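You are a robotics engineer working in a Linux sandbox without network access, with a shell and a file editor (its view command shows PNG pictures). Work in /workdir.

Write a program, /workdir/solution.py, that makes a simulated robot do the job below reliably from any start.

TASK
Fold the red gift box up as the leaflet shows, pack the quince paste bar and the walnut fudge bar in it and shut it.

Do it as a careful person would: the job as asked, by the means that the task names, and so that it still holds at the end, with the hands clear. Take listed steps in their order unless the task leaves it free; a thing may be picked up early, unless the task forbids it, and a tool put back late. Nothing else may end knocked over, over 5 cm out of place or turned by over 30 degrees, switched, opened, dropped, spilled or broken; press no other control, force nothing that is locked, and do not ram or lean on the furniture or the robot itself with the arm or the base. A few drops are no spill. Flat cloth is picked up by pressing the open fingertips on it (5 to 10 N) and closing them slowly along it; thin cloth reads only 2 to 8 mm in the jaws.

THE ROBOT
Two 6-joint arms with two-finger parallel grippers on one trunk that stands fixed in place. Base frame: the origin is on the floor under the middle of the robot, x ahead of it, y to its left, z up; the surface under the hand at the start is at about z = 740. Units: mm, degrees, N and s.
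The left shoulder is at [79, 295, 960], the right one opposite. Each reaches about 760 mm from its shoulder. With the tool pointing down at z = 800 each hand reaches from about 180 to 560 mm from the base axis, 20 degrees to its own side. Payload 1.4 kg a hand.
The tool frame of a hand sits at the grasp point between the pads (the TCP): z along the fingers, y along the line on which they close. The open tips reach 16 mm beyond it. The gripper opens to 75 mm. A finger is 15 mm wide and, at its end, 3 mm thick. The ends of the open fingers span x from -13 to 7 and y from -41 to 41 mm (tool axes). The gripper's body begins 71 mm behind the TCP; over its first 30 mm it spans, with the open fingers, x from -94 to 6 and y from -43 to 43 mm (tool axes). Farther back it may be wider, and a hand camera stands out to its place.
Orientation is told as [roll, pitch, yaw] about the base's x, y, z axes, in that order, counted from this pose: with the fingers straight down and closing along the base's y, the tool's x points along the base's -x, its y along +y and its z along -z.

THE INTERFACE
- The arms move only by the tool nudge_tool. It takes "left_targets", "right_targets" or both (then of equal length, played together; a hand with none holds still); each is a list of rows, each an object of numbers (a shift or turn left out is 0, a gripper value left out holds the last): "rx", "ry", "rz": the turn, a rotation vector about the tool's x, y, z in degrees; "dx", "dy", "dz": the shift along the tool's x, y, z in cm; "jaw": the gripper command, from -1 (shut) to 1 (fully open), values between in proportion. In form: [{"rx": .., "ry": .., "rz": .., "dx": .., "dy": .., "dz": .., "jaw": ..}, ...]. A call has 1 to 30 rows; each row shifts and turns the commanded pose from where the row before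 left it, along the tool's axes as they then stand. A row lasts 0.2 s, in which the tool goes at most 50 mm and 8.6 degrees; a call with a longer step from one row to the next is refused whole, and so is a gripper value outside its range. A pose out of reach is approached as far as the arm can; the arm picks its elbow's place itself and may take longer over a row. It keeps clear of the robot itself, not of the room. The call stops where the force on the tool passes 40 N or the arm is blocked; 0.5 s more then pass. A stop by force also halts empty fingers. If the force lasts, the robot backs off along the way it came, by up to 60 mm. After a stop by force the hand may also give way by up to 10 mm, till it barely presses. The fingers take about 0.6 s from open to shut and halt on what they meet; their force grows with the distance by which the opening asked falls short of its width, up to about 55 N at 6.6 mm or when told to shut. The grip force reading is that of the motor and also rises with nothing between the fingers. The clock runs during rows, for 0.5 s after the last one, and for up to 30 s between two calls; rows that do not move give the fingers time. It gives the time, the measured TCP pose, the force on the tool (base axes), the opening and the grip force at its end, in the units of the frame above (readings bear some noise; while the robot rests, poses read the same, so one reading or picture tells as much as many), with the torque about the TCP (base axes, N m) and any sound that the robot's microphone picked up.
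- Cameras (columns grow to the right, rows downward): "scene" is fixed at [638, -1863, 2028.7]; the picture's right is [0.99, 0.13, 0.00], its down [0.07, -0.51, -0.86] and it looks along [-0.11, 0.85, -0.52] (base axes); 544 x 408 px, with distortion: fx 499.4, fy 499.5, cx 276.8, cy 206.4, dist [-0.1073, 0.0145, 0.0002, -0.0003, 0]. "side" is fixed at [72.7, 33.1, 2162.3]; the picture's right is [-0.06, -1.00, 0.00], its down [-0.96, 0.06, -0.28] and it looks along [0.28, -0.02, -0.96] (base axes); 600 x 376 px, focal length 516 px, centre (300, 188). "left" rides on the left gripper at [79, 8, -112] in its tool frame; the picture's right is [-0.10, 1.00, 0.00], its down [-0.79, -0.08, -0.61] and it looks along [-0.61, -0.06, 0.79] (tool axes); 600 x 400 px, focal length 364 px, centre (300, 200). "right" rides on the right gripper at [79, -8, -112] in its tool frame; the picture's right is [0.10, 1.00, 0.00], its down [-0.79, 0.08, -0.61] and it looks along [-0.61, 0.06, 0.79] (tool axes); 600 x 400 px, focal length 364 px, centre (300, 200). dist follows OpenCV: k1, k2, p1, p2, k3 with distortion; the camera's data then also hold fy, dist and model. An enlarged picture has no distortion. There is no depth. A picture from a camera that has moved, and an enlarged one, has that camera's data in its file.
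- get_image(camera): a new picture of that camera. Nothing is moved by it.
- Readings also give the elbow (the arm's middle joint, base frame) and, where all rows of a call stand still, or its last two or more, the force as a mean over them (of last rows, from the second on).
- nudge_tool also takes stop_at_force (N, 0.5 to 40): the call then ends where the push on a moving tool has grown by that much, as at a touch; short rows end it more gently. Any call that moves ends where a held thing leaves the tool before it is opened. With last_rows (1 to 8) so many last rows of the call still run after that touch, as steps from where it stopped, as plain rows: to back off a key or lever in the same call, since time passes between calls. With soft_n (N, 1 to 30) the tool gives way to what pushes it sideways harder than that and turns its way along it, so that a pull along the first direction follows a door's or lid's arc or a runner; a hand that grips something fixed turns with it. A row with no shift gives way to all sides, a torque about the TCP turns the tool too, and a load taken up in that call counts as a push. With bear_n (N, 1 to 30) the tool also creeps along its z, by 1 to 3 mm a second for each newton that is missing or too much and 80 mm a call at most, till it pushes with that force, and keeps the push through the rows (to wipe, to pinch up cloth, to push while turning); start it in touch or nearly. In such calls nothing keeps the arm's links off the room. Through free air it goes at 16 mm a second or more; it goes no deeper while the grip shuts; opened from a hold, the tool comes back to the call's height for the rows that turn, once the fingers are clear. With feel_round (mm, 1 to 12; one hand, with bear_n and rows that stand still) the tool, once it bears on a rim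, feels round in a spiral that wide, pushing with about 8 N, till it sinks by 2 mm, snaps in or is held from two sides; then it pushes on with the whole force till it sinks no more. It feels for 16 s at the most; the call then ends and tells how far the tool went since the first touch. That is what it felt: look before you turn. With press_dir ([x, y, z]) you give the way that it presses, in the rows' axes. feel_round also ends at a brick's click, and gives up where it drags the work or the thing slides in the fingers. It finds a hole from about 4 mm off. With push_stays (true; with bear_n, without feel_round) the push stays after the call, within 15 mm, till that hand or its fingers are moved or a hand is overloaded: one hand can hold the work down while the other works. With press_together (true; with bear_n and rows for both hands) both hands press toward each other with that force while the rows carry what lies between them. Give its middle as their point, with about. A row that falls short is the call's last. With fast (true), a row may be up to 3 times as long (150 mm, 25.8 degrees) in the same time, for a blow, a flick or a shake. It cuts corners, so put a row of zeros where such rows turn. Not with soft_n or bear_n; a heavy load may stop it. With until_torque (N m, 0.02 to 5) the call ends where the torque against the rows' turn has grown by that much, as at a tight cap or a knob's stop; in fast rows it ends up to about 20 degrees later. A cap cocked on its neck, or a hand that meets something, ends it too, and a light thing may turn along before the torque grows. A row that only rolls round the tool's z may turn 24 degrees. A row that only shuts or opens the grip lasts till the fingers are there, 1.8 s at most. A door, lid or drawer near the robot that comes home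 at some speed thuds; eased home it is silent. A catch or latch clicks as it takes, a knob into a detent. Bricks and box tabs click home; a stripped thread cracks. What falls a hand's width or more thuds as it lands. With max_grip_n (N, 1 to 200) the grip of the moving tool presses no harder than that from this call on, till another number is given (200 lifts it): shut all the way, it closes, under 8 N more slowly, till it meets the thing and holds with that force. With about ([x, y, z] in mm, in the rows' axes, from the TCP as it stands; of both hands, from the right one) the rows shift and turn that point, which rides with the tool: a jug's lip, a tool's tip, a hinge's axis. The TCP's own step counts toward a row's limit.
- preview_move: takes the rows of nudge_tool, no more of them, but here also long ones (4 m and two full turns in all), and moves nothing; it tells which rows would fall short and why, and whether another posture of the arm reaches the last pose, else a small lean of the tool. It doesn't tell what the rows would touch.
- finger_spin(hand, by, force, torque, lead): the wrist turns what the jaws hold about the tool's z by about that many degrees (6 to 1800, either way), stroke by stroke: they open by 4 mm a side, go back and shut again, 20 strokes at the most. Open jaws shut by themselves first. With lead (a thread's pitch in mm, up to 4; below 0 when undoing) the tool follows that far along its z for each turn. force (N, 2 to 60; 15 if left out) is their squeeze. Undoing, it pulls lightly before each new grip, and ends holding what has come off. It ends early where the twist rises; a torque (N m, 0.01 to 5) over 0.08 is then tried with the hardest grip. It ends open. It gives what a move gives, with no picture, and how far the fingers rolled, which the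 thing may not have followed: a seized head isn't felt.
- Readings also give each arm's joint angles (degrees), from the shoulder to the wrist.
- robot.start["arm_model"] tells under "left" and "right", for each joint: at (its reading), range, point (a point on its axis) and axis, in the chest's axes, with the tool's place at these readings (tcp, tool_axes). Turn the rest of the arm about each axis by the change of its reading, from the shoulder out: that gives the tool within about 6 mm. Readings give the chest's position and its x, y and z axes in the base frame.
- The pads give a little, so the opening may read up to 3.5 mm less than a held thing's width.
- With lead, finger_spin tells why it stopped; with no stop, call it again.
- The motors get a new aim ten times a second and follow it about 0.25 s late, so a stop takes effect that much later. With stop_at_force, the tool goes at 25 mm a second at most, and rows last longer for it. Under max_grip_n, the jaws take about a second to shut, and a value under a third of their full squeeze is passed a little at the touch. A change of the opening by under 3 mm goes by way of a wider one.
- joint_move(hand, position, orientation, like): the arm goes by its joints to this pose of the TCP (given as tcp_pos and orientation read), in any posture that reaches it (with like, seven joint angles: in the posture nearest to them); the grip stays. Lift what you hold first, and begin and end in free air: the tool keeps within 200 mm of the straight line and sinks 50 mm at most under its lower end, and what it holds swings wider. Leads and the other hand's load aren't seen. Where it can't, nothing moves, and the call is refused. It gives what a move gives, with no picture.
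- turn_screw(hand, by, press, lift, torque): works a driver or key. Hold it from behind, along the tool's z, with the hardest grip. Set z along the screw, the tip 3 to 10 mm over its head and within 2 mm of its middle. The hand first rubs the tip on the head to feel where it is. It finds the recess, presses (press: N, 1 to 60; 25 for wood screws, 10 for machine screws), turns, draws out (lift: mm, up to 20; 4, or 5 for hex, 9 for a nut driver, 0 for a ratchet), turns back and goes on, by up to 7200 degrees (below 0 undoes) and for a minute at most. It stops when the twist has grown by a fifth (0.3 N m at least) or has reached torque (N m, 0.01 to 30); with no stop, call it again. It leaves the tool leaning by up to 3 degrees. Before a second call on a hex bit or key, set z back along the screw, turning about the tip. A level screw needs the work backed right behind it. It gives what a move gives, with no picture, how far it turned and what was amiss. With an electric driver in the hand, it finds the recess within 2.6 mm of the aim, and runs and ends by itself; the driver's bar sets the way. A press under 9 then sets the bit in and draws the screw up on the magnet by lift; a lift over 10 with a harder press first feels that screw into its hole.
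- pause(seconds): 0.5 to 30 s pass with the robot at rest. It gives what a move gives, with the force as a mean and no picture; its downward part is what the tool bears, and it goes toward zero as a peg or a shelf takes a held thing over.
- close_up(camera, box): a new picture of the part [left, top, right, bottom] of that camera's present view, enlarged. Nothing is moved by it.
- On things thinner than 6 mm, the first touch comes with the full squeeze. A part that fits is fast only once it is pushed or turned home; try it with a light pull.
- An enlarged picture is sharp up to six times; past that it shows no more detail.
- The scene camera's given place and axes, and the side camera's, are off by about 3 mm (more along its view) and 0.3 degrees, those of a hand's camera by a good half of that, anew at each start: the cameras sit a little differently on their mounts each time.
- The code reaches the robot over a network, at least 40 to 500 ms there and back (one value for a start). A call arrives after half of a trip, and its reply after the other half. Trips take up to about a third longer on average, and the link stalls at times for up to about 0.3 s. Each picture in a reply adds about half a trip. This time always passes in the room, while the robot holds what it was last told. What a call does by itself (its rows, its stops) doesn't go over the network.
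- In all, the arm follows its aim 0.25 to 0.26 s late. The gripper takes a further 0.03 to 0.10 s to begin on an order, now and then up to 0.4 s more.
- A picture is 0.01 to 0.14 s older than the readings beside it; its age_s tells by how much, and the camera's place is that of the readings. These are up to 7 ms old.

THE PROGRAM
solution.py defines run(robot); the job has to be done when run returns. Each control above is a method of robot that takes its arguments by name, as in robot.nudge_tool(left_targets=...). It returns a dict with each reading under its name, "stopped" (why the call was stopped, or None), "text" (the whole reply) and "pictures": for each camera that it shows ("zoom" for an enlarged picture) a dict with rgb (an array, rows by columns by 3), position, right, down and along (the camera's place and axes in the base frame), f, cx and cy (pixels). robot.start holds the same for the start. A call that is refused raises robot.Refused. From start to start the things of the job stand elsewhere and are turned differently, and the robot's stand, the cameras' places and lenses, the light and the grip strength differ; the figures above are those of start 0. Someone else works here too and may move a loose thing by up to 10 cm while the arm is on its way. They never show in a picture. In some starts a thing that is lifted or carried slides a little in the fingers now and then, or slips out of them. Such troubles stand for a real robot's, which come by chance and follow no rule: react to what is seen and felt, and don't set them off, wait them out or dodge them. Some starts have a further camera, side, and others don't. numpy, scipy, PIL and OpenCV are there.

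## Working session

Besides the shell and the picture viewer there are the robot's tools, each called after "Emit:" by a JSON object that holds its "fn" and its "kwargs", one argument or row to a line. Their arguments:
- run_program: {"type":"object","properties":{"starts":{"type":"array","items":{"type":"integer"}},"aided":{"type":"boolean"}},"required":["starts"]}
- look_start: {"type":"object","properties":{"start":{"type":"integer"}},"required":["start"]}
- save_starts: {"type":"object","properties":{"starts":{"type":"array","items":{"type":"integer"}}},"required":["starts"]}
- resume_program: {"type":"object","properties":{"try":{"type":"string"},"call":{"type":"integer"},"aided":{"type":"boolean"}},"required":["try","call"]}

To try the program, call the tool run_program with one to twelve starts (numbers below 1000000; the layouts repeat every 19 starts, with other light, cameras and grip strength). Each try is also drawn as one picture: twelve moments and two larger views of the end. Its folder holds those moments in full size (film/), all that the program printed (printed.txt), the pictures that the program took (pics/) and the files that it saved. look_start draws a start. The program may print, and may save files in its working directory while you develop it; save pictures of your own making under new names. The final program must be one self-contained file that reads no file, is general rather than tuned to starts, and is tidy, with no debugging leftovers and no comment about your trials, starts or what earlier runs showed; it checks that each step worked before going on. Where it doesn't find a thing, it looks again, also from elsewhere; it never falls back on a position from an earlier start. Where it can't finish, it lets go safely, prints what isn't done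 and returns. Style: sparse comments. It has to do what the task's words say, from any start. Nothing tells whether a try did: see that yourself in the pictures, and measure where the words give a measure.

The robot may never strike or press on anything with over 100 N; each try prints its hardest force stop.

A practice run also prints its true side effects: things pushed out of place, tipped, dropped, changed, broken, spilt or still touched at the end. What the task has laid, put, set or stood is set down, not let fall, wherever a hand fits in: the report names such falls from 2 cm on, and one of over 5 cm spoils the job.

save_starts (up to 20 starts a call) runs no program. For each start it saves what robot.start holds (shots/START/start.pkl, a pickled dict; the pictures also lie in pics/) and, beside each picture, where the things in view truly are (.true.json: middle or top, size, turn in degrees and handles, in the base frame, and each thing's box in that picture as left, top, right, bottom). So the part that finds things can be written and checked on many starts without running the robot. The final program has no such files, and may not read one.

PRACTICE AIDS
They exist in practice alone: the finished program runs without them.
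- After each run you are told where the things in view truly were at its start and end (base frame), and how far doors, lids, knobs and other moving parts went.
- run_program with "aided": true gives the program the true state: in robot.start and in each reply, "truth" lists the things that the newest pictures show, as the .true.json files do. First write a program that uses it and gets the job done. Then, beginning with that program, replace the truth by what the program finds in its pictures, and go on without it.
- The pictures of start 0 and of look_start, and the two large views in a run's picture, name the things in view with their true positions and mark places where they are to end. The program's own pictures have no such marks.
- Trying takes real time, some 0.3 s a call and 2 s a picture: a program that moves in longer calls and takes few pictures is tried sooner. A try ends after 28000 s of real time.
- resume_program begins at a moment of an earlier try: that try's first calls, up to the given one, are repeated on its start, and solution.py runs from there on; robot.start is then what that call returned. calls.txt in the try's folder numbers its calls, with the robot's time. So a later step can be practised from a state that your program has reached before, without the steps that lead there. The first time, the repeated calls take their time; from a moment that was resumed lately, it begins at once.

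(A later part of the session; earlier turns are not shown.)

```bash
cd /workdir; ls; wc -l dev/*.py; cat mk.sh; cat pr.sh
```

```text
dev
dryall.sh
look_truth.py
mk.sh
pics
pr.sh
runs
shots
solution.py
start0
   362 dev/arm.py
   222 dev/arm_old.py
   327 dev/arm_v2.py
    66 dev/boxm.py
    54 dev/dry.py
    31 dev/e1.py
    19 dev/e10.py
    28 dev/e11.py
    19 dev/e12.py
    31 dev/e13.py
    20 dev/e14.py
    18 dev/e15.py
    19 dev/e15a.py
     2 dev/e16.py
     3 dev/e17.py
    25 dev/e18.py
     4 dev/e19.py
    56 dev/e2.py
     3 dev/e20.py
     3 dev/e21.py
     2 dev/e22.py
    15 dev/e23.py
     6 dev/e24.py
     6 dev/e25.py
     7 dev/e26.py
     4 dev/e27.py
     3 dev/e28.py
     8 dev/e29.py
    25 dev/e3.py
     2 dev/e30.py
     2 dev/e31.py
    13 dev/e32.py
     2 dev/e33.py
    48 dev/e4.py
    22 dev/e5.py
    12 dev/e6.py
    28 dev/e7.py
    22 dev/e8.py
    34 dev/e9.py
   103 dev/exp.py
    65 dev/geo.py
   312 dev/job.py
   144 dev/job2.py
   198 dev/job3.py
   159 dev/job_old1.py
    82 dev/kin.py
    13 dev/lib.py
    13 dev/log.py
    46 dev/plan.py
    20 dev/rect.py
    21 dev/sheet.py
    29 dev/show.py
    13 dev/t1.py
    23 dev/t10.py
    19 dev/t11.py
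    19 dev/t12.py
     5 dev/t13.py
    11 dev/t14.py
    11 dev/t15.py
    20 dev/t16.py
     9 dev/t17.py
    19 dev/t18.py
    22 dev/t19.py
    24 dev/t2.py
     9 dev/t20.py
    21 dev/t21.py
    13 dev/t22.py
    20 dev/t23.py
    20 dev/t23b.py
    25 dev/t23c.py
    20 dev/t24.py
    10 dev/t25.py
    14 dev/t26.py
     5 dev/t27.py
    17 dev/t28.py
    27 dev/t29.py
    12 dev/t3.py
    14 dev/t30.py
    11 dev/t31.py
    55 dev/t4.py
    31 dev/t5.py
    21 dev/t6.py
     9 dev/t7.py
    13 dev/t8.py
    12 dev/t9.py
   149 dev/vis.py
  3501 total
# mk.sh eN START [RUN MARK]
python3 - "$@" <<'P'
import sys,glob,base64,zlib,pickle
a=sys.argv[1:]; st=''
if len(a)>2:
    f=glob.glob(f'runs/{int(a[2]):03d}_start{a[1]}/mark_{a[3]}.pkl')[0]; b=open(f,'rb').read(); st=base64.b64encode(zlib.compress(b)).decode(); print('resume',f.split('/')[1],'call',pickle.loads(b)['n'])
open('solution.py','w').write(f'STATE={st!r}\n'+''.join(open(f'dev/{n}.py').read() for n in ('log','kin','boxm','vis','arm','plan','job','job2','job3','exp',a[0])))
P
python3 dev/dry.py $2 2>&1 | uniq | tail -${TAIL:-30}
# pr.sh N [drop-regex]: the first N lines of the last run's prints, shortened
cat $(ls -d runs/* | tail -1)/printed.txt | sed -E "s/ (${2:-zzz})=[-0-9.]+//g" | cut -c1-200 | head -${1:-50}
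```

```bash
cd /workdir; cat dev/job.py
```

```text
PAD = vec(7, -37.5, 16.5)
TOE = vec(7, 3, 16.5)
END = vec(7, 0, 16.5)
BARS = 'quince paste bar', 'walnut fudge bar'


def opening(width):
    return width / 37.5 - 1


def cos_sin(angle):
    return np.cos(np.radians(angle)), np.sin(np.radians(angle))


def letter(side):
    return 'R' if side > 0 else 'L'


class Job:
    def __init__(self, robot):
        self.rig = Rig(robot)
        self.arms = self.rig.arms
        self.box, self.bars, self.pinned = None, {}, 0
        self.overbend = dict(back=149, front=144)

    def work(self):
        self.survey()
        self.mark('cal')
        self.make_room()
        self.mark('room')
        self.walls()

    def walls(self):
        self.achieve('the blank is not in place', lambda: remaining(self.box, self.first_place) < 45, self.place_blank, 5)
        self.mark('S')
        self.achieve('the back wall is not up', lambda: self.box['back'] > 81, self.raise_back)
        self.mark('back')
        self.achieve('the front wall is not up', lambda: self.box['front'] > 81, self.raise_front)
        self.mark('walls')
        self.achieve('the box is not turned', lambda: remaining(self.box, self.second_place) < 35, self.turn_box)
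        self.mark('A')
        self.tray()

    def tray(self):
        for side in (1, -1):
            self.achieve('an ear is not in', lambda: not self.open_ears(side), lambda: self.fold_ears(side))
            self.mark('ears' + letter(side))
        for side in (-1, 1):
            self.achieve('a side wall is not locked', lambda: side in self.locked, lambda: self.fold_side(side), 4)
            self.mark('roll' + letter(side))
        self.fill()

    def fill(self):
        self.unpin()
        self.see()
        for level, name in enumerate(BARS):
            self.achieve('the %s is not packed' % name, lambda: self.packed(name), lambda: self.pack(name, level), 4)
        self.mark('packed')
        self.close()

    def close(self):
        for side in (-1, 1):
            self.achieve('a wing is not bent', lambda: self.box['wing' + letter(side)] > 84, lambda: self.fold_wing(side))
            self.mark('wing' + letter(side))
        self.achieve('the tuck is not bent', lambda: self.box['tuck'] > 45, self.bend_tuck)
        self.mark('tuck')
        self.achieve('the lid is not shut', lambda: self.box['back'] + self.box['lid'] > 174, self.shut, 4)

    def achieve(self, trouble, done, act, tries=3):
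        """Repeats an action, which ends by looking at its result, until that result is right."""
        for _ in range(tries):
            if done():
                return
            try:
                act()
            except Failed as why:
                print('Starting over:', why)
                self.retreat()
                self.see()
        if not done():
            raise Failed(trouble)

    def retreat(self):
        """Lets go and draws both hands back and up."""
        self.pinned = 0
        for arm in self.arms:
            here = arm.step().but(push=(0, 0, 0), jaw=min(1, opening(arm.width + 16)) if arm.width > 1.5 else -1)
            out = here.but(-70 * here.R[:, 2])
            for step in here, out, out.but(max(0, TABLE + 200 - out.at[2]) * UP):
                with suppress(Failed):
                    self.rig.move({arm: [step]}, 100, max_grip_n=200)

    def eyes(self):
        """Takes the free hands to where they see the box, and takes their pictures."""
        if self.pinned:
            arm = self.side_frame(self.pinned)[1]
            goals = {arm: arm.peer(self.box.at(self.pinned * 50, 0, 45), 350, 112 * arm.sign, 15)}
        else:
            at = self.box.at(0, 20, 70) if self.box['back'] > 60 else self.box.at(0, 50)
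            goals = {arm: arm.peer(at, 450, 120 * arm.sign, 20) for arm in self.arms}
        self.rig.swing(goals, rest=2)
        return [self.rig.look(arm) for arm in goals]

    def hold(self, arm, step, force=18):
        """Presses the closed fingers on the card."""
        self.rig.move({arm: [step.but(12 * UP, jaw=-1), step.but(speed=35), step.but(-3 * UP, push=-force * UP)]}, 100)

    def unhold(self, arm, height):
        step = arm.step().but(push=(0, 0, 0))
        self.rig.move({arm: [step.but(4 * UP), step.but(-step.R[:, 2] * height, speed=160)]})

    # Making room

    def set_places(self):
        """The table is known only where the blank lay; the two working places keep within that."""
        reach = RIM @ self.box.R[0] + self.box['x']
        self.near, self.far = reach.min() + 35, reach.max() + 15
        self.side = 1 if self.box.R[1, 1] > 0 else -1
        self.first_place = Box(np.clip(425, self.near + 60, self.far - 235), -30 * self.side, -90 + 80 * self.side)
        self.second_place = Box(max(430, self.near + 50), 0, -90)
        self.locked = set()

    def swept(self):
        """Points of the table that the blank and the fingers will pass over."""
        places = [self.box]
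        while len(places) < 4 and remaining(places[-1], self.first_place) > 45:
            places.append(plan_slide(self.arms, places[-1], self.first_place, self.near, self.far)[1] or self.first_place)
        places.append(self.first_place)
        rim = [RIM @ b.R.T + b.t for a, z in zip(places, places[1:]) for s in np.linspace(0, 1, 9) for b in [slid(a, z, s)]]
        turning = [b.at(u, v) for s in np.linspace(0, 1, 9) for b in [slid(self.first_place, self.second_place, s)]
                   for u in range(-225, 226, 25) for v in (-55, 55)]
        hands = [self.first_place.at(u, v) for u in (-40, 0, 40) for v in range(-240, 341, 20)]
        hands += [self.second_place.at(u, v) for u in range(-320, 321, 20) for v in (-30, 0, 30)]
        return np.vstack(rim + [turning, hands])[:, :2]

    def make_room(self):
        self.set_places()
        swept = self.swept()
        for name in BARS:
            def room(bar):
                local = (swept - bar.t[:2]) @ bar.R[:2, :2]
                return np.linalg.norm(np.maximum(np.abs(local) - (45, 26), 0), axis=1).min()

            def aside():
                bar = self.bars[name]
                arm = self.arms[bar['y'] < 0]
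                spots = [Box(x, arm.sign * y, arm.sign * np.degrees(np.arctan2(y - 300, x - 60)))
                         for x in range(int(max(self.near + 50, 330)), 520, 30) for y in range(380, 481, 20)]
                spots = [spot for spot in spots if all(np.linalg.norm(spot.t - self.bars[n].t) > 130 for n in BARS if n != name)]
                self.shift_bar(arm, name, max(spots, key=lambda spot: min(room(spot), 50) - 0.05 * np.linalg.norm(spot.t - bar.t)))
            self.achieve('the %s is in the way' % name, lambda: room(self.bars[name]) > 22, aside)

    def place_blank(self):
        pair, end = plan_slide(self.arms, self.box, self.first_place, self.near, self.far)
        if pair is None:
            raise Failed('the blank cannot be reached')
        box, paths = self.box, {}
        for arm, nook, other in zip(self.arms, pair, pair[::-1]):
            inward = unit(vec(*other, 0) - vec(*nook, 0))

            def peg(box, gap, w, push, **more):
                p = box.at(*(vec(*nook, w) - inward * gap))
                return Step(p, arm.easy(p), push, jaw=-1, **more)
            way = [slid(box, end, s) for s in np.linspace(0, 1, 2 + int(remaining(box, end) / 40))]
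            along = unit(end.at(*nook) - box.at(*nook) + 1e-6)
            paths[arm] = ([peg(box, 2, 70, (0, 0, 0))],
                          [peg(box, 2, 12, (0, 0, 0)), peg(box, 2, -3, -2 * UP, speed=35)],
                          [peg(b, -8, -3, 1.5 * along - 2 * UP) for b in way],
                          [peg(end, 0, 8, (0, 0, 0), speed=50), peg(end, 10, 80, (0, 0, 0))])
        self.rig.swing({arm: paths[arm][0][0] for arm in self.arms})
        for stage, speed in ((1, 120), (2, 60), (3, 150)):
            self.rig.move({arm: paths[arm][stage] for arm in self.arms}, speed)
            self.note('slide', *self.arms)
        self.box = end
        self.see()

    # The front and the back wall

    def wall_frames(self):
        return (Frame(self.box, (self.side, 0), (0, s), (0, v)) for s, v in ((1, 0), (1, -54.1), (-1, 54.1)))

    def covered(self, arm):
        """Whether card lies over the tip of the finger that works."""
        view, (p, R) = self.rig.look(arm), arm.pose()
        spots = [arm.tip + (-x, 2 * np.sign(arm.tip[1]), -z) for x in (0, 3) for z in (5, 7, 9)]
        self.keep('covered', [view], spots)
        return np.median(view.sample(view.red, view.project(p + spots @ R.T))) > 0.4 or DRY

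    def catch_edge(self, arm, F, x, radius, pitch):
        """Gets a finger under the far edge of a row of flat panels.

        The first stroke drags the edge up by friction, which leaves a gap that the second one finds."""
        def at(inward, height, roll, push=(0, 0, 0), speed=None):
            return F((x, inward - radius, height), hand(180, pitch, -roll), push, 1, PAD, speed)

        def engage(roll):
            return [at(-10, 10, roll), at(-10, -3, roll, (0, 0, -3), 35), at(2, -3, roll, (0, 4, -3), 20), at(3, -3, roll, (0, 7.5, -2)),
                    at(3, -2, roll + 2, (0, 7.5, -0.5), 8)]
        for _ in range(4):
            self.rig.move({arm: engage(10) + [at(3, 9, 20, (0, 7.5, 0.5), 30), at(11, 52, 20, (0, 7.5, 0), 60)]}, 100)
            self.note('scoop up', arm)
            self.rig.move({arm: [at(4, 28, 14, (0, 3, 0), 60), at(-10, 26, 12, speed=40)]}, 100)
            self.note('scoop', arm)
            self.rig.move({arm: engage(12) + [at(3, 4, 26, (0, 7, 0.5), 30), at(3, 9, 36, (0, 7, 1.5), 30), at(6, 20, 46, (0, 4, 1), 50),
                                              at(26, 35, 54, speed=60)]}, 100)
            self.note('under', arm)
            if self.covered(arm):
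                return
            self.rig.move({arm: [at(-12, 30, 12)]}, 100)
        raise Failed('an edge of the blank could not be lifted')

    def push_wall(self, name, arm, holder, F, pitch, way):
        """Bends a wall far over with the closed fingers and keeps it there till the crease has set."""
        def bend(radius, angle, roll, normal=0, inward=0):
            return F.under(-20, radius, angle, hand(180, pitch, -roll), inward, normal, jaw=-1, tip=TOE)

        def reached():
            _, y, z = F.local(arm.point())
            return np.degrees(np.arctan2(z - CARD / 2, -y)) - 3
        if self.box[name] > 60:
            self.overbend[name] += max(3, 1.3 * (86 - self.box[name]))
        self.rig.move({arm: [bend(*point) for point in way] + [bend(54, 100, 45, 6), bend(55, 120, 44, 6.5), bend(55, 138, 44, 7, 1)]}, 70)
        self.note('pushed %d' % reached(), arm)
        held, force = holder.step(), 7
        target = (self.overbend[name] + np.clip(reached(), 132, 142) + 10) / 2
        while force < 24 and reached() < target - 2:
            force += 2.5
            self.rig.move({arm: [bend(55, 148, 44, force, force / 6)], holder: [held.but(push=-10 * UP)]}, 30)
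            self.note('pushed %d' % reached(), arm)
        self.rig.move({arm: [arm.step().but(push=arm.push * (1 - 3 / force))]})
        self.rig.pause(5)
        self.note('held %d' % reached(), arm)
        self.rig.move({arm: [bend(55, 138, 44, 5, 1)], holder: [held]}, 40)
        self.rig.move({arm: [bend(54, 120, 44, 3), bend(54, 100, 45, 1), bend(54, 76, 45).but(speed=20), bend(120, 45, 40)]}, 60)

    def raise_back(self):
        lid_arm, front_arm = self.arms[::self.side]
        base, _, back = self.wall_frames()
        whole = Frame(self.box, (self.side, 0), (0, -1), (0, -54.1))
        on_front, on_base = (base((-30, v, CARD), hand(180, 5, roll), jaw=-1, tip=TOE) for v, roll in ((-72, -35), (-15, -54)))
        pitch = max((5, 15, 25), key=lambda p: lid_arm.comfort(
            [back.under(-30, r, a, hand(180, p, -roll)) for r, a, roll in ((240, 0, 8), (255, 35, 48), (213, 95, 15))]) - 0.3 * p)

        def curl(radius, angle, roll, inward=0, normal=0, jaw=1, pitch=pitch, F=back):
            return F.under(-30, radius, angle, hand(180, pitch, -roll), inward, normal, jaw=jaw, tip=(7, -18.75 * (jaw + 1), 16.5))
        beside = curl(120, 13, 63, pitch=10, jaw=-1)
        if self.box['back'] > 30:
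            self.rig.swing({front_arm: on_base.but(70 * UP), lid_arm: curl(270, 15, 52, jaw=-1)})
            self.hold(front_arm, on_base, 20)
            self.rig.move({lid_arm: [beside]}, 150)
        else:
            self.rig.swing({front_arm: on_front.but(70 * UP), lid_arm: back((-30, -240, 60), hand(180, pitch, -8), jaw=1, tip=PAD)})
            self.hold(front_arm, on_front, 20)
            self.note('hold', front_arm)
            self.catch_edge(lid_arm, back, -30, 229.4, pitch)
            # With the front wall held down, lifting all the rest breaks that wall's crease in.
            self.rig.move({lid_arm: [curl(207, 15, 54, 1), curl(318, 26, 52, 0, 1, F=whole), curl(316, 48, 48, 0, 1.5, F=whole)]}, 110, rest=15)
            self.note('whole', lid_arm)
            self.rig.move({lid_arm: [curl(316, 30, 52, F=whole), curl(210, 22, 52)]}, 150)
            self.rig.move({front_arm: [on_front.but(2 * UP), on_front.but(12 * UP, speed=15), on_front.but(35 * UP), on_base.but(35 * UP)]}, 100)
            self.expect(front=14)
            self.hold(front_arm, on_base, 20)
            self.note('hold', front_arm)
            self.rig.move({lid_arm: [curl(210, 35, 52, 0, 1), curl(212, 50, 48, 0, 1.5), curl(213, 65, 38, 0, 2), curl(213, 80, 25, 0, 2),
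                                     curl(213, 100, 12, 0, 2)]}, rest=8)
            self.note('curl top', lid_arm)
            self.rig.move({lid_arm: [curl(213, 80, 25), curl(213, 65, 37), curl(213, 50, 45), curl(218, 36, 48), curl(260, 30, 48),
                                     curl(240, 15, 52, jaw=-1), beside]}, 150)
            self.expect(back=42)
            self.note('curl off', lid_arm)
        self.push_wall('back', lid_arm, front_arm, back, 10, [(54, 28, 65), (53, 50, 62, 1), (53, 75, 52, 4)])
        self.expect(back=86, lid=-4, bearL=-10, bearR=-10)
        self.unhold(front_arm, 110)
        self.note('back off', lid_arm)
        self.rig.move({lid_arm: [back((-70, -110, 230), hand(180, 20, -25))]}, 200)
        self.see('back', 'front', 'lid', 'bearL', 'bearR')

    def raise_front(self):
        lid_arm, front_arm = self.arms[::self.side]
        base, front, _ = self.wall_frames()
        press, upright = (base((-35, 25, CARD), hand(180, 28, roll), jaw=-1, tip=END) for roll in (-12, 3))
        self.rig.swing({front_arm: front.under(-20, 130, 20, hand(180, 5, -45), jaw=-1, tip=TOE),
                        lid_arm: base((-100, 10, 260), hand(180, 40, 0), jaw=-1)})
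        self.rig.move({lid_arm: [press.but(-100 * press.R[:, 2])]}, 200)
        self.hold(lid_arm, press, 18)
        self.rig.move({lid_arm: [lid_arm.step().but(R=upright.R)]})
        self.note('hold', lid_arm)
        self.push_wall('front', front_arm, lid_arm, front, 5, [(85, 4, 52), (54, 5, 52), (52, 25, 50, 2), (52, 48, 48, 5), (53, 75, 47, 6)])
        self.expect(front=86, back=78, fearL=-10, fearR=-10)
        self.rig.move({lid_arm: [lid_arm.step().but(R=press.R)]})
        self.unhold(lid_arm, 230)
        self.note('front off', front_arm)
        self.see('back', 'front', 'lid', 'fearL', 'fearR')

    def turn_box(self):
        """Takes the box by its front wall and turns the lid away from the robot."""
        (arm, other), box, goal = self.arms[::self.side], self.box, self.second_place

        def grip(box, height=48, **more):
            return Frame(box, (self.side, 0))((-45, -57, height), hand(180, 15, 0), **more)
        self.rig.swing({arm: grip(box, 200, jaw=0.5).but(box.R @ vec(-40 * self.side, -15, 0)), other: other.parked()})
        self.rig.move({arm: [grip(box, 110), grip(box, speed=80), grip(box, jaw=-1)]}, 200, rest=3)
        self.note('gripped', arm)
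        if not 1 < arm.width < 6:
            raise Failed('the front wall is not in the fingers')
        self.rig.move({arm: [grip(slid(box, goal, s), 50) for s in np.linspace(0, 1, 7)] + [grip(goal)]}, 100)
        self.box = slid(box, goal, 1)
        self.note('turned', arm)
        self.rig.move({arm: [grip(goal, jaw=0.3), grip(goal, 130)]}, 150)
        self.see('back', 'front', 'lid')
```

```bash
cd /workdir; cat dev/job2.py
```

```text
    # The ears and the side walls

    def side_frame(self, side):
        """The frame on a side wall's crease, its second axis inward; the arm on that side and the other one."""
        return Frame(self.box, (0, 1), (-side, 0), (side * 88.3, 0)), *self.arms[::-side]

    def pin(self, side):
        """Holds the base down with the other arm, for the work on this side."""
        if self.pinned == side:
            return
        self.unpin()
        W, arm, other = self.side_frame(side)
        press = W((-13, 123, CARD), hand(180, 27, 12), jaw=-1, tip=END)
        self.rig.swing({arm: W((-30, -70, 170), hand(180, 25, -35), jaw=-1), other: press.but(-170 * press.R[:, 2] + 20 * UP)})
        self.rig.move({other: [press.but(-60 * press.R[:, 2])]}, 200)
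        self.hold(other, press, 16)
        self.note('pin', other)
        self.pinned = side

    def unpin(self):
        if self.pinned:
            self.unhold(self.side_frame(self.pinned)[2], 170)
        self.pinned = 0

    def open_ears(self, side):
        return [(name, s) for name, s in (('bear' + letter(side), 1), ('fear' + letter(side), -1)) if self.box[name] < 76]

    def fold_ears(self, side):
        self.pin(side)
        W, arm, _ = self.side_frame(side)
        for name, s in self.open_ears(side):
            def on(angle, force=0.0, speed=None):
                pitch = np.clip(angle * 0.35, 0, 42) if s > 0 else np.clip(14 + angle / 3, 0, 14)
                E, t = self.box.but(**{name: angle}).panels()[name]
                p = E @ vec(side * 123, s * 72, -5) + t
                p[2] = TABLE + 18 + max(angle, 0) / 25
                return Step(p, W((0, 0, 0), hand(180, pitch, -48)).R, force * E[:, 2], -1, speed=speed)

            def back(step, by):
                return step.but(W.R @ vec(0, -0.75, 0.65) * by)
            first = on(min(self.box[name], 0)).but(W.R @ vec(s * (25 if s > 0 else 38), 0, 0))
            self.rig.move({arm: [back(first, 80).but(speed=200), first, on(0, 1.5, 60), on(25, 2.5), on(50, 3.5), on(75, 3.5), on(100, 3.5),
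                                 on(125, 3.5), on(146 + 6 * s, 3.2 + 0.5 * s)]}, 100)
            self.rig.pause(5)
            self.note(name, arm)
            self.rig.move({arm: [on(115, 1.5), on(88, 0, 30), on(68, 0, 40), back(on(60), 90)]}, 120)
            self.expect(**{name: 90})
            self.note(name + ' off', arm)
        self.see('front', 'back', 'fear' + letter(side), 'bear' + letter(side))

    def square_up(self, side):
        """Pushes the back and the front wall upright, till the ears stand on the base."""
        W, arm, _ = self.side_frame(side)

        def behind(v, out=0, force=0, speed=None):
            return W((v, 14 - out, 31 + 0.4 * out), hand(180, 25, -68), (-force, 0, 0), jaw=-1, tip=END, speed=speed)

        def before(v, up=0, speed=None):
            return W((v, 25 - up * 0.6, 55 + up), hand(180, 10, -30), jaw=-1, tip=(-14, 0, 8), speed=speed)
        if self.box['back'] < 82:
            self.rig.swing({arm: behind(70, 160)})
            self.rig.move({arm: [behind(98, 60), behind(98), behind(75, 0, 1, 60), behind(61, 0, 2.5, 60)]}, 150, rest=5)
            self.note('back held', arm)
            self.rig.move({arm: [behind(72, speed=25), behind(85), behind(85, 60), behind(40, 120), before(-30, 130)]}, 150)
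            self.expect(back=85)
            self.note('back up', arm)
        if self.box['front'] < 82:
            self.rig.move({arm: [before(-60, 130), before(-95, 40), before(-95), before(-50, speed=60), before(-75, speed=20),
                                 before(-80, 60), before(-60, 130)]}, 150)
            self.expect(front=85)
            self.note('front up', arm)

    def fold_side(self, side):
        n = letter(side)
        if self.pinned != side:
            self.pin(side)
            self.see('front', 'back', 'outer' + n)
        if not self.locked and self.box['outer' + n] < 75:
            self.square_up(side)
        if self.box['outer' + n] < 25:
            self.raise_side(side)
            self.see('front', 'back', 'outer' + n, 'top' + n)
            self.mark('outer' + n)
        self.rig.heard = ''
        if 25 <= self.box['outer' + n] < 75:
            self.roll_side(side)
        if self.box['outer' + n] >= 75:
            self.seat_side(side)
            self.see('front', 'back', 'outer' + n, 'top' + n, 'inner' + n)
        if 'click' in self.rig.heard and self.box['outer' + n] > 80:
            self.locked.add(side)

    def raise_side(self, side):
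        W, arm, _ = self.side_frame(side)

        def curl(radius, angle, roll, inward=0, normal=0, jaw=1):
            return W.under(-5, radius, angle, hand(180, 25, -roll), inward, normal, jaw=jaw, tip=(7, -18.75 * (jaw + 1), 16.5))
        self.rig.swing({arm: W((-5, -146, 70), hand(180, 25, -8), jaw=1, tip=PAD)})
        self.catch_edge(arm, W, -5, 135.4, 25)
        self.rig.move({arm: [curl(113, 30, 55, 0, 2), curl(113, 45, 52, 0, 2.5),
                             curl(114, 65, 48, 0, 2.5, 0.2), curl(114, 90, 40, 0, 2.5, -0.2)]}, 90, rest=15)
        self.note('side 90', arm)
        self.rig.move({arm: [curl(114, 65, 48, 0, 0, -0.2), curl(114, 45, 52, 0, 0, -0.2), curl(165, 35, 52, 0, 0, -0.2),
                             curl(200, 50, 40, 0, 0, -0.2)]}, 120)
        self.expect(**{'outer' + letter(side): 44, 'top' + letter(side): 8})
        self.note('side off', arm)

    def roll_side(self, side):
        W, arm, other = self.side_frame(side)
        n, held = letter(side), other.step()

        def curl(radius, angle, roll, normal=0):
            return W.under(-5, radius, angle, hand(180, 25, -roll), 0, normal, jaw=-1, tip=TOE)

        def over(angle, roll, width, force):
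            c, s = cos_sin(angle)
            at = vec(-5, 3.3, 67) + 46 * vec(0, s, c) + (1.3 + angle / 55) * vec(0, -c, s)
            return W(at, hand(180, 30, -roll), force * vec(0, c, -s), opening(width), (7, width / 2 + (3 if angle < 90 else 0), 16.5))

        def pinch(width, v=-5, height=26):
            return W((v, 3.3, height), hand(180, 30, 0), jaw=opening(width), tip=END)
        self.rig.swing({arm: curl(200, 45, 48)})
        self.rig.move({arm: [curl(160, 28, 55), curl(112, 30, 55), curl(112, 60, 50, 1), curl(112, 88, 40, 2.5)]}, 120)
        self.note('roll 0', arm)
        self.rig.move({arm: [over(0, 36, 75, 2.5), over(20, 32, 75, 4.5), over(45, 24, 75, 5), over(70, 15, 75, 5), over(95, 5, 75, 5),
                             over(115, 0, 75, 4.5)]}, 45)
        self.note('roll 115', arm)
        self.rig.move({arm: [over(125, 0, 64, 4.5), over(140, 0, 50, 4.5), over(160, 0, 28, 4)], other: [held, held, held.but(push=-6 * UP)]}, 25)
        self.note('roll 160', arm)
        self.rig.move({arm: [pinch(28), pinch(0)]}, 40, rest=4)
        self.note('home', arm)
        self.rig.move({arm: [pinch(40), pinch(40, -30, 110)], other: [held, held]})
        self.expect(**{'outer' + n: 90, 'top' + n: 78, 'inner' + n: 102, 'fear' + n: 90, 'bear' + n: 90})
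        self.note('rolled', arm)

    def seat_side(self, side):
        """Presses on the wall's top with the side of a finger till the tabs click."""
        W, arm, _ = self.side_frame(side)
        top = W((-22, 5, 68), hand(180, 30, -62), jaw=-1, tip=(5, -7, 4))
        self.rig.move({arm: [top.but(35 * UP, speed=200), top.but(8 * UP), top.but(-2 * UP, speed=35), top.but(-4 * UP, push=-17 * UP)]}, rest=3)
        self.note('seat', arm)
        self.rig.move({arm: [top.but(5 * UP), top.but(W.R @ vec(0, -30, 50))]})
        self.note('seated', arm)
```

```bash
cd /workdir; cat dev/arm.py
```

```text
PLAY = np.radians([0.2, 0.0, 0.0, 0.12, 0.18, 0.18])
LAG = vec(0.1, 0.1, 0.1, 0.6, 0.6, 0.6)
STIFF = vec(80, 80, 80, 40, 10, 10) * 1000
TIP = vec(0, 0, 16)
UP = vec(0, 0, 1)
MIDDLE = vec(400, 0, TABLE)
HAND = np.array([(x, y, -82, 12) for x in (-83, -44, -5) for y in (-32, 0, 32)]
                + [(-44.5, 0, z, 31) for z in (-105, -135, -170)]
                + [(79, 0, -112, 20), (40, 0, -118, 9), (5, 0, -124, 9)], float)


class Failed(Exception):
    pass


class Step:
    """A pose of a hand, told by a working point on it (`tip`, tool axes), and the force to exert there."""

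    def __init__(self, at, R, push=(0, 0, 0), jaw=None, tip=TIP, speed=None):
        self.at, self.R, self.push, self.jaw, self.tip, self.speed = at, R, vec(*push), jaw, vec(*tip), speed
        self.p = at - R @ self.tip

    def but(self, shift=(0, 0, 0), **changes):
        same = dict(at=self.at + shift, R=self.R, push=self.push, jaw=self.jaw, tip=self.tip, speed=self.speed)
        return Step(**{**same, **changes})


def hand(camera, pitch=0.0, roll=0.0):
    """Fingers down with the camera at that azimuth; the body then leans to the tool's y (roll) and x (pitch)."""
    return turn((0, 0, 1), camera - 180) @ DOWN @ turn((1, 0, 0), roll) @ turn((0, 1, 0), -pitch)


class Frame:
    """Axes that lie in the box's plane. They may be mirrored, so that one routine serves both sides."""

    def __init__(self, box, first=(1, 0), second=(0, 1), origin=(0, 0)):
        self.R, self.t = box.R @ np.c_[(*first, 0), (*second, 0), UP], box.at(*origin)
        self.flip = vec(1, round(np.linalg.det(self.R)), 1)

    def moved(self, origin, axis=(0, 0, 1), angle=0.0):
        new = copy(self)
        new.R, new.t = self.R @ turn(axis, angle), self.at(*origin)
        return new

    def at(self, *xyz):
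        return self.R @ vec(*xyz) + self.t

    def local(self, p):
        return (p - self.t) @ self.R

    def __call__(self, at, R, push=(0, 0, 0), jaw=None, tip=TIP, speed=None):
        return Step(self.at(*at), self.R @ R * self.flip, self.R @ vec(*push), jaw, self.flip * tip, speed)

    def under(self, x, radius, angle, R, inward=0.0, normal=0.0, **more):
        """A step on the outside of a panel that is raised by `angle` about the first axis."""
        c, s = np.cos(np.radians(angle)), np.sin(np.radians(angle))
        out, n = vec(0, -c, s), vec(0, s, c)
        return self(vec(x, 0, CARD / 2) + radius * out - CARD / 2 * n, R, normal * n - inward * out, **more)


class Arm:
    """One arm: its calibration, and the command that leads it through the joints' friction."""

    def __init__(self, name, start):
        self.name, self.sign = name, 1 if name == 'left' else -1
        self.chain = Chain(start['arm_model'][name], vec(*start['chest position']))
        self.cal = np.zeros(18)
        self.band = np.radians([0.25, 1.15, 1.1, 1.2, 0.9, 0.8])
        self.jaw = 1.0
        self.read(start)
        self.sent = p, R = self.chain.fk(self.q)[:2]
        self.rest_at(self.q)
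        view = View(start['pictures'][name])
        self.mount = R.T @ (view.p - p), R.T @ view.R

    def rest_at(self, q):
        self.aim, self.want, self.side, self.trim = q, q, np.zeros(6), np.zeros(6)
        self.push, self.tip = np.zeros(3), TIP

    def read(self, reply):
        n = self.name
        q = np.radians(np.array(reply[n + '_joint angles'])[REAL])
        self.q = self.chain.ik(vec(*reply[n + '_tcp_pos']), from_rpy(reply[n + '_orientation']), q, False)[0]
        self.force = vec(*reply[n + '_wrist_force'])
        self.width = reply[n + '_width']

    def true(self, q, side=0.0, cal=None):
        cal = self.cal if cal is None else cal
        p, R = self.chain.fk(q + np.radians(cal[:6]) - PLAY * side)[:2]
        E = expm(np.radians(cal[9:12]))
        return E @ (p - MIDDLE) + MIDDLE + cal[6:9], E @ R

    def pose(self):
        return self.true(self.q, self.side)

    def point(self):
        p, R = self.pose()
        return p + R @ self.tip

    def step(self):
        """Where the arm is meant to be now."""
        p, R = self.true(self.aim)
        return Step(p + R @ self.tip, R, self.push, self.jaw, self.tip)

    def jacobian(self):
        _, R, J, _ = self.chain.fk(self.aim)
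        return np.vstack([J[:3] + np.cross(J[3:].T, R @ self.tip).T, J[3:]])

    def camera(self, q, side=0.0, cal=None):
        cal = self.cal if cal is None else cal
        p, R = self.true(q, side, cal)
        return p + R @ (self.mount[0] + cal[12:15]), R @ self.mount[1] @ expm(np.radians(cal[15:]))

    def parked(self):
        return Step(vec(330, 320 * self.sign, 980), hand(180, 25))

    def peer(self, at, distance, azimuth, pitch):
        """The pose from which the camera sees `at` between the open fingers."""
        R = hand(azimuth, pitch)
        ray = R @ self.mount[1] @ unit((0, -0.16, 1))
        return Step(at - distance * ray - R @ self.mount[0], R, jaw=1, tip=(0, 0, 0))

    def eye_on(self, at, distance):
        """The same with a straight wrist, from the side of the shoulder."""
        x, y, _ = self.chain.points[0] - at
        return self.peer(at, distance, np.degrees(np.arctan2(y, x)), np.clip((self.distance(at) - 400) / 9, -8, 30))

    def joints(self, p, R, near):
        E, off = expm(np.radians(self.cal[9:12])), np.radians(self.cal[:6])
        q = self.chain.ik(E.T @ (p - MIDDLE - self.cal[6:9]) + MIDDLE, E.T @ R, near + off, False)
        return q[0] - off, q[1]

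    def solve(self, p, R):
        """Joints for a true pose, elbow up, whatever the present posture."""
        q = self.joints(p, R, np.radians([25, 30, 95, 45, 90, 0]))[0]
        q[5] = (q[5] + np.pi) % (2 * np.pi) - np.pi
        return self.joints(p, R, q)

    def distance(self, p):
        return np.linalg.norm((p - self.chain.points[0])[:2])

    def easy(self, p):
        """The orientation with a straight wrist at p, leaning outward only as far as the reach demands."""
        x, y, _ = self.chain.points[0] - p
        return hand(np.degrees(np.arctan2(y, x)), np.clip((self.distance(p) - 450) * 0.27, 0, 35))

    def balls(self, q):
        """Spheres (x, y, z, radius) round the hand without its fingertips, its camera and the forearm."""
        p, R = self.true(q)
        points = self.chain.fk(q)[3]
        points = points + (p + R @ vec(-44.5, 0, -131) - points[5])
        out = [np.c_[p + HAND[:, :3] @ R.T, HAND[:, 3]], np.r_[points[4], 42], np.r_[points[3], 42]]
        out += [np.r_[points[3] + (points[2] - points[3]) * s, 40] for s in (0.2, 0.4, 0.6, 0.8, 1)]
        return np.vstack(out)

    def room(self, q):
        return np.degrees(np.minimum(q - self.chain.lo, self.chain.hi - q).min())

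    def fits(self, q):
        """Whether these joints keep within their limits, and the arm off the table and the robot's platform."""
        x, _, z, radius = self.balls(q).T
        to_trunk = np.hypot(np.maximum(x - 180, 0), np.maximum(np.abs(z - 865) - 40, 0))
        return self.room(q) >= 0 and (z - radius).min() >= TABLE and (to_trunk - radius).min() >= 0

    def reach(self, step, near=None):
        """Joints for a step. Where they don't fit, the hand leans a little to or from the shoulder."""
        axis = np.cross(step.at - self.chain.points[0], UP)
        for lean in sorted(range(-8, 15, 2), key=abs):
            R = turn(axis, lean) @ step.R
            p = step.at - R @ step.tip
            q, miss = self.solve(p, R) if near is None else self.joints(p, R, near)
            if miss < 1 and self.fits(q):
                if lean: lean_note(self, step, lean)
                return q
        raise Failed('the %s hand cannot reach %s' % (self.name, step.at.round()) + dbg(self, q, miss))

    def comfort(self, steps):
        """The least room, in degrees, that the joints keep to their limits at these steps."""
        return min(self.room(q) - 10 * miss - 90 * (not self.fits(q)) for step in steps for q, miss in [self.solve(step.p, step.R)])

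    def command(self, q):
        """The next command, which takes the joints to q and bends their springs for the wanted push."""
        lead, self.aim = LAG * (q - self.aim), q
        want = q + self.trim
        self.side, self.want = np.clip(self.side + (want - self.want) / np.radians(0.25), -1, 1), want
        bend = self.jacobian()[:3].T @ self.push / STIFF
        qc = np.clip(want + bend + (self.band + PLAY) * self.side + lead, self.chain.lo + 0.01, self.chain.hi - 0.01)
        return *self.chain.fk(qc)[:2], self.jaw

    def row(self, p, R, jaw):
        p0, R0 = self.sent
        d, w = R0.T @ (p - p0), logm(R0.T @ R)
        k = min(1, 48 / max(np.linalg.norm(d), 1e-9), 0.147 / max(np.linalg.norm(w), 1e-9))
        self.sent = p0 + R0 @ d * k, R0 @ expm(w * k)
        values = np.r_[d * k / 10, np.degrees(w * k), jaw]
        return dict(zip(('dx', 'dy', 'dz', 'rx', 'ry', 'rz', 'jaw'), map(float, values)))


class Rig:
    def __init__(self, robot):
        self.robot = robot
        self.left, self.right = Arm('left', robot.start), Arm('right', robot.start)
        self.arms = self.left, self.right
        self.last, self.heard = robot.start, ''

    def take(self, reply):
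        self.last = reply
        for arm in self.arms:
            arm.read(reply)
        return reply

    def jump(self, arm, p, R):
        q = arm.joints(p, R, arm.q)[0]
        p, R = arm.chain.fk(q)[:2]
        self.take(self.robot.joint_move(hand=arm.name, position=p.tolist(), orientation=to_rpy(R).tolist()))
        arm.sent = p, R
        arm.rest_at(q)

    def play(self, commands, **options):
        """Sends the commands. Card that gives way in the jaws stops a call, which is then taken up again."""
        while count := min(30, len(next(iter(commands.values())))):
            rows = {arm.name + '_targets': [arm.row(*c) for c in track[:count]] for arm, track in commands.items()}
            reply = self.take(self.robot.nudge_tool(**rows, **options))
            self.heard += ' '.join(re.findall('heard:.*', reply['text']))
            why = reply['stopped'] or ''
            if 'left the tool' in why:
                done = int(re.search(r'row (\d+)', why)[1])
                left = len(next(iter(commands.values()))) - done
                commands = {arm: (commands[arm][done - 1:] if arm in commands else [(*arm.sent, arm.jaw)] * (left + 1))
                            for arm in self.arms}
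                commands = {arm: track[:1] + track for arm, track in commands.items()}
                for arm in self.arms:
                    arm.sent = arm.chain.fk(arm.q)[:2]
            elif why or 'out of reach' in reply['text']:
                self.stand()
                raise Failed(why or re.search('.*out of reach.*', reply['text'])[0])
            else:
                commands = {arm: track[count:] for arm, track in commands.items()}

    def stand(self):
        for arm in self.arms:
            arm.sent = arm.chain.fk(arm.q)[:2]
            arm.rest_at(arm.q)

    def move(self, paths, speed=120.0, rest=1, trimmed=False, **options):
        """Leads each arm through its list of steps; the lists are played together."""
        now, tracks = {arm: (arm.step(), arm.aim) for arm in paths}, {arm: [] for arm in paths}
        for goals in zip(*paths.values()):
            n, legs = 1, []
            for arm, goal in zip(paths, goals):
                here, pace = now[arm][0], goal.speed or speed
                start, twist = here.p + here.R @ goal.tip, logm(here.R.T @ goal.R)
                goal = goal.but(jaw=here.jaw) if goal.jaw is None else goal
                legs.append((arm, here, goal, start, twist))
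                n = max(n, np.linalg.norm(goal.at - start) / (0.2 * pace), np.linalg.norm(goal.push - here.push) / 5,
                        np.degrees(np.linalg.norm(twist)) / min(6.5, 0.15 * pace), 1.5 * abs(goal.jaw - here.jaw))
            n = int(np.ceil(n - 0.05))
            for arm, here, goal, start, twist in legs:
                q = now[arm][1]
                for s in np.arange(1, n + 1) / n:
                    q = arm.reach(Step(start + (goal.at - start) * s, here.R @ expm(twist * s), tip=goal.tip), q)
                    jaw = here.jaw + (goal.jaw - here.jaw) * (s - 1 / n)
                    tracks[arm].append((q, here.push + (goal.push - here.push) * s, jaw, goal.tip))
                now[arm] = goal, q
        rows = {arm: [] for arm in paths}
        for arm, track in tracks.items():
            last, q = now[arm]
            for q, arm.push, arm.jaw, arm.tip in track + [(q, last.push, last.jaw, last.tip)] * rest:
                arm.trim = arm.trim * (1 if trimmed else 0.7)
                rows[arm].append(arm.command(q))
        self.play(rows, **options)

    def settle(self, arms, within=1.0, tries=2, loose=None, gain=0.9):
        """Trims the commands until the working points are where they are meant to be, except along `loose`."""
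        for _ in range(tries):
            rows = {}
            for arm in arms:
                goal = arm.step()
                e, w = goal.at - arm.point(), logm(goal.R @ arm.pose()[1].T)
                if loose is not None:
                    e = e - loose * (e @ loose)
                if np.linalg.norm(e) > within or np.linalg.norm(w) > 0.025 * within:
                    arm.trim = arm.trim + gain * np.linalg.solve(arm.jacobian(), np.r_[e, w])
                    rows[arm] = [arm.command(arm.aim) for _ in range(2)]
            if not rows:
                break
            self.play(rows)

    def swing(self, goals, speed=250.0, rest=1):
        """Takes the arms through free air to these steps, straight in the joints' space."""
        ends = {arm: arm.reach(goal) for arm, goal in goals.items()}
        n = 1
        for arm, q in ends.items():
            poses = [arm.true(arm.aim + (q - arm.aim) * s) for s in np.linspace(0, 1, 11)]
            for a, b in zip(poses, poses[1:]):
                n = max(n, 10 * np.linalg.norm(b[0] - a[0]) / (0.18 * speed), 10 * np.degrees(np.linalg.norm(logm(a[1].T @ b[1]))) / 7.5)
            arm.push, arm.trim, arm.tip = np.zeros(3), np.zeros(6), goals[arm].tip
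            if goals[arm].jaw is not None:
                arm.jaw = goals[arm].jaw
        steps = np.linspace(0, 1, int(np.ceil(n)) + 1)[1:].tolist() + [1] * rest
        self.play({arm: [arm.command(q0 + (q - q0) * s) for q0 in [arm.aim] for s in steps] for arm, q in ends.items()})

    def pause(self, seconds):
        self.take(self.robot.pause(seconds=seconds))

    def look(self, arm):
        view = View(self.robot.get_image(camera=arm.name)['pictures'][arm.name])
        R = view.R @ arm.mount[1].T
        view.arm, view.side = arm, arm.side.copy()
        view.q = arm.chain.ik(view.p - R @ arm.mount[0], R, arm.q, False)[0]
        view.p, view.R = arm.camera(view.q, view.side)
        return view


CAL_SPREAD = vec(3, 3, 3, 4, 3, 3, 12, 12, 12, 1, 1, 1, 1.7, 1.7, 1.7, 0.2, 0.2, 0.2)


def sight(view, box):
    """The camera's pose in the flat blank's frame, from the blank's outline; None if it isn't seen well."""
    box, shifts, close = fit_box([view], box, dict(x=40, y=40, yaw=10), (25, 5), (40, 30, 20, 12, 8, 5, 3, 3))
    if sum(close.values()) >= 110:
        return box.local(view.p + shifts[0, :3]), box.R.T @ expm(np.radians(shifts[0, 3:])) @ view.R


def calibrate(sights, box, spread=(30, 30, 3)):
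    """Fits both arms' errors and the blank's place to the sights. Returns the blank and each sight's miss."""
    arms = list(dict.fromkeys(view.arm for view, _ in sights))

    def unpack(x):
        return (box.but(**{n: box[n] + d * s for n, d, s in zip(('x', 'y', 'yaw'), x, spread)}),
                dict(zip(arms, x[3:].reshape(-1, 18) * CAL_SPREAD)))

    def errors(x):
        model, cals = unpack(x)
        out = []
        for view, (p, R) in sights:
            p1, R1 = view.arm.camera(view.q, view.side, cals[view.arm])
            p2, R2 = model.at(*p), model.R @ R
            out.append(np.r_[p1 - p2 + (R1 - R2)[:, 2] * 160, np.degrees(logm(R1 @ R2.T)) * 4])
        return np.r_[np.ravel(out), 0.7 * x]

    fit = least_squares(errors, np.zeros(3 + 18 * len(arms)))
    box, cals = unpack(fit.x)
    for arm in arms:
        arm.cal = cals[arm]
    return box, np.linalg.norm(fit.fun[:6 * len(sights)].reshape(-1, 6), axis=1)


SURVEY = [(65, 90, 35, 380), (15, 75, -70, 290), (50, 112, 70, 290), (55, 66, -60, 290), (15, 103, 0, 270), (52, 66, 45, 290)]


def survey_joints(arm, at, wrist, distance):
    """Joints with the given wrist angles that put `at` in the middle of the picture, the hand well off the table."""
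    def miss(q):
        p, R = arm.camera(np.r_[q, np.radians(wrist)])
        return p + R[:, 2] * distance - at
    for distance in range(distance, 520, 15):
        q = np.r_[least_squares(miss, np.radians([25, 20, 100])).x, np.radians(wrist)]
        if arm.true(q)[0][2] > TABLE + 85 and arm.fits(q):
            return q
```

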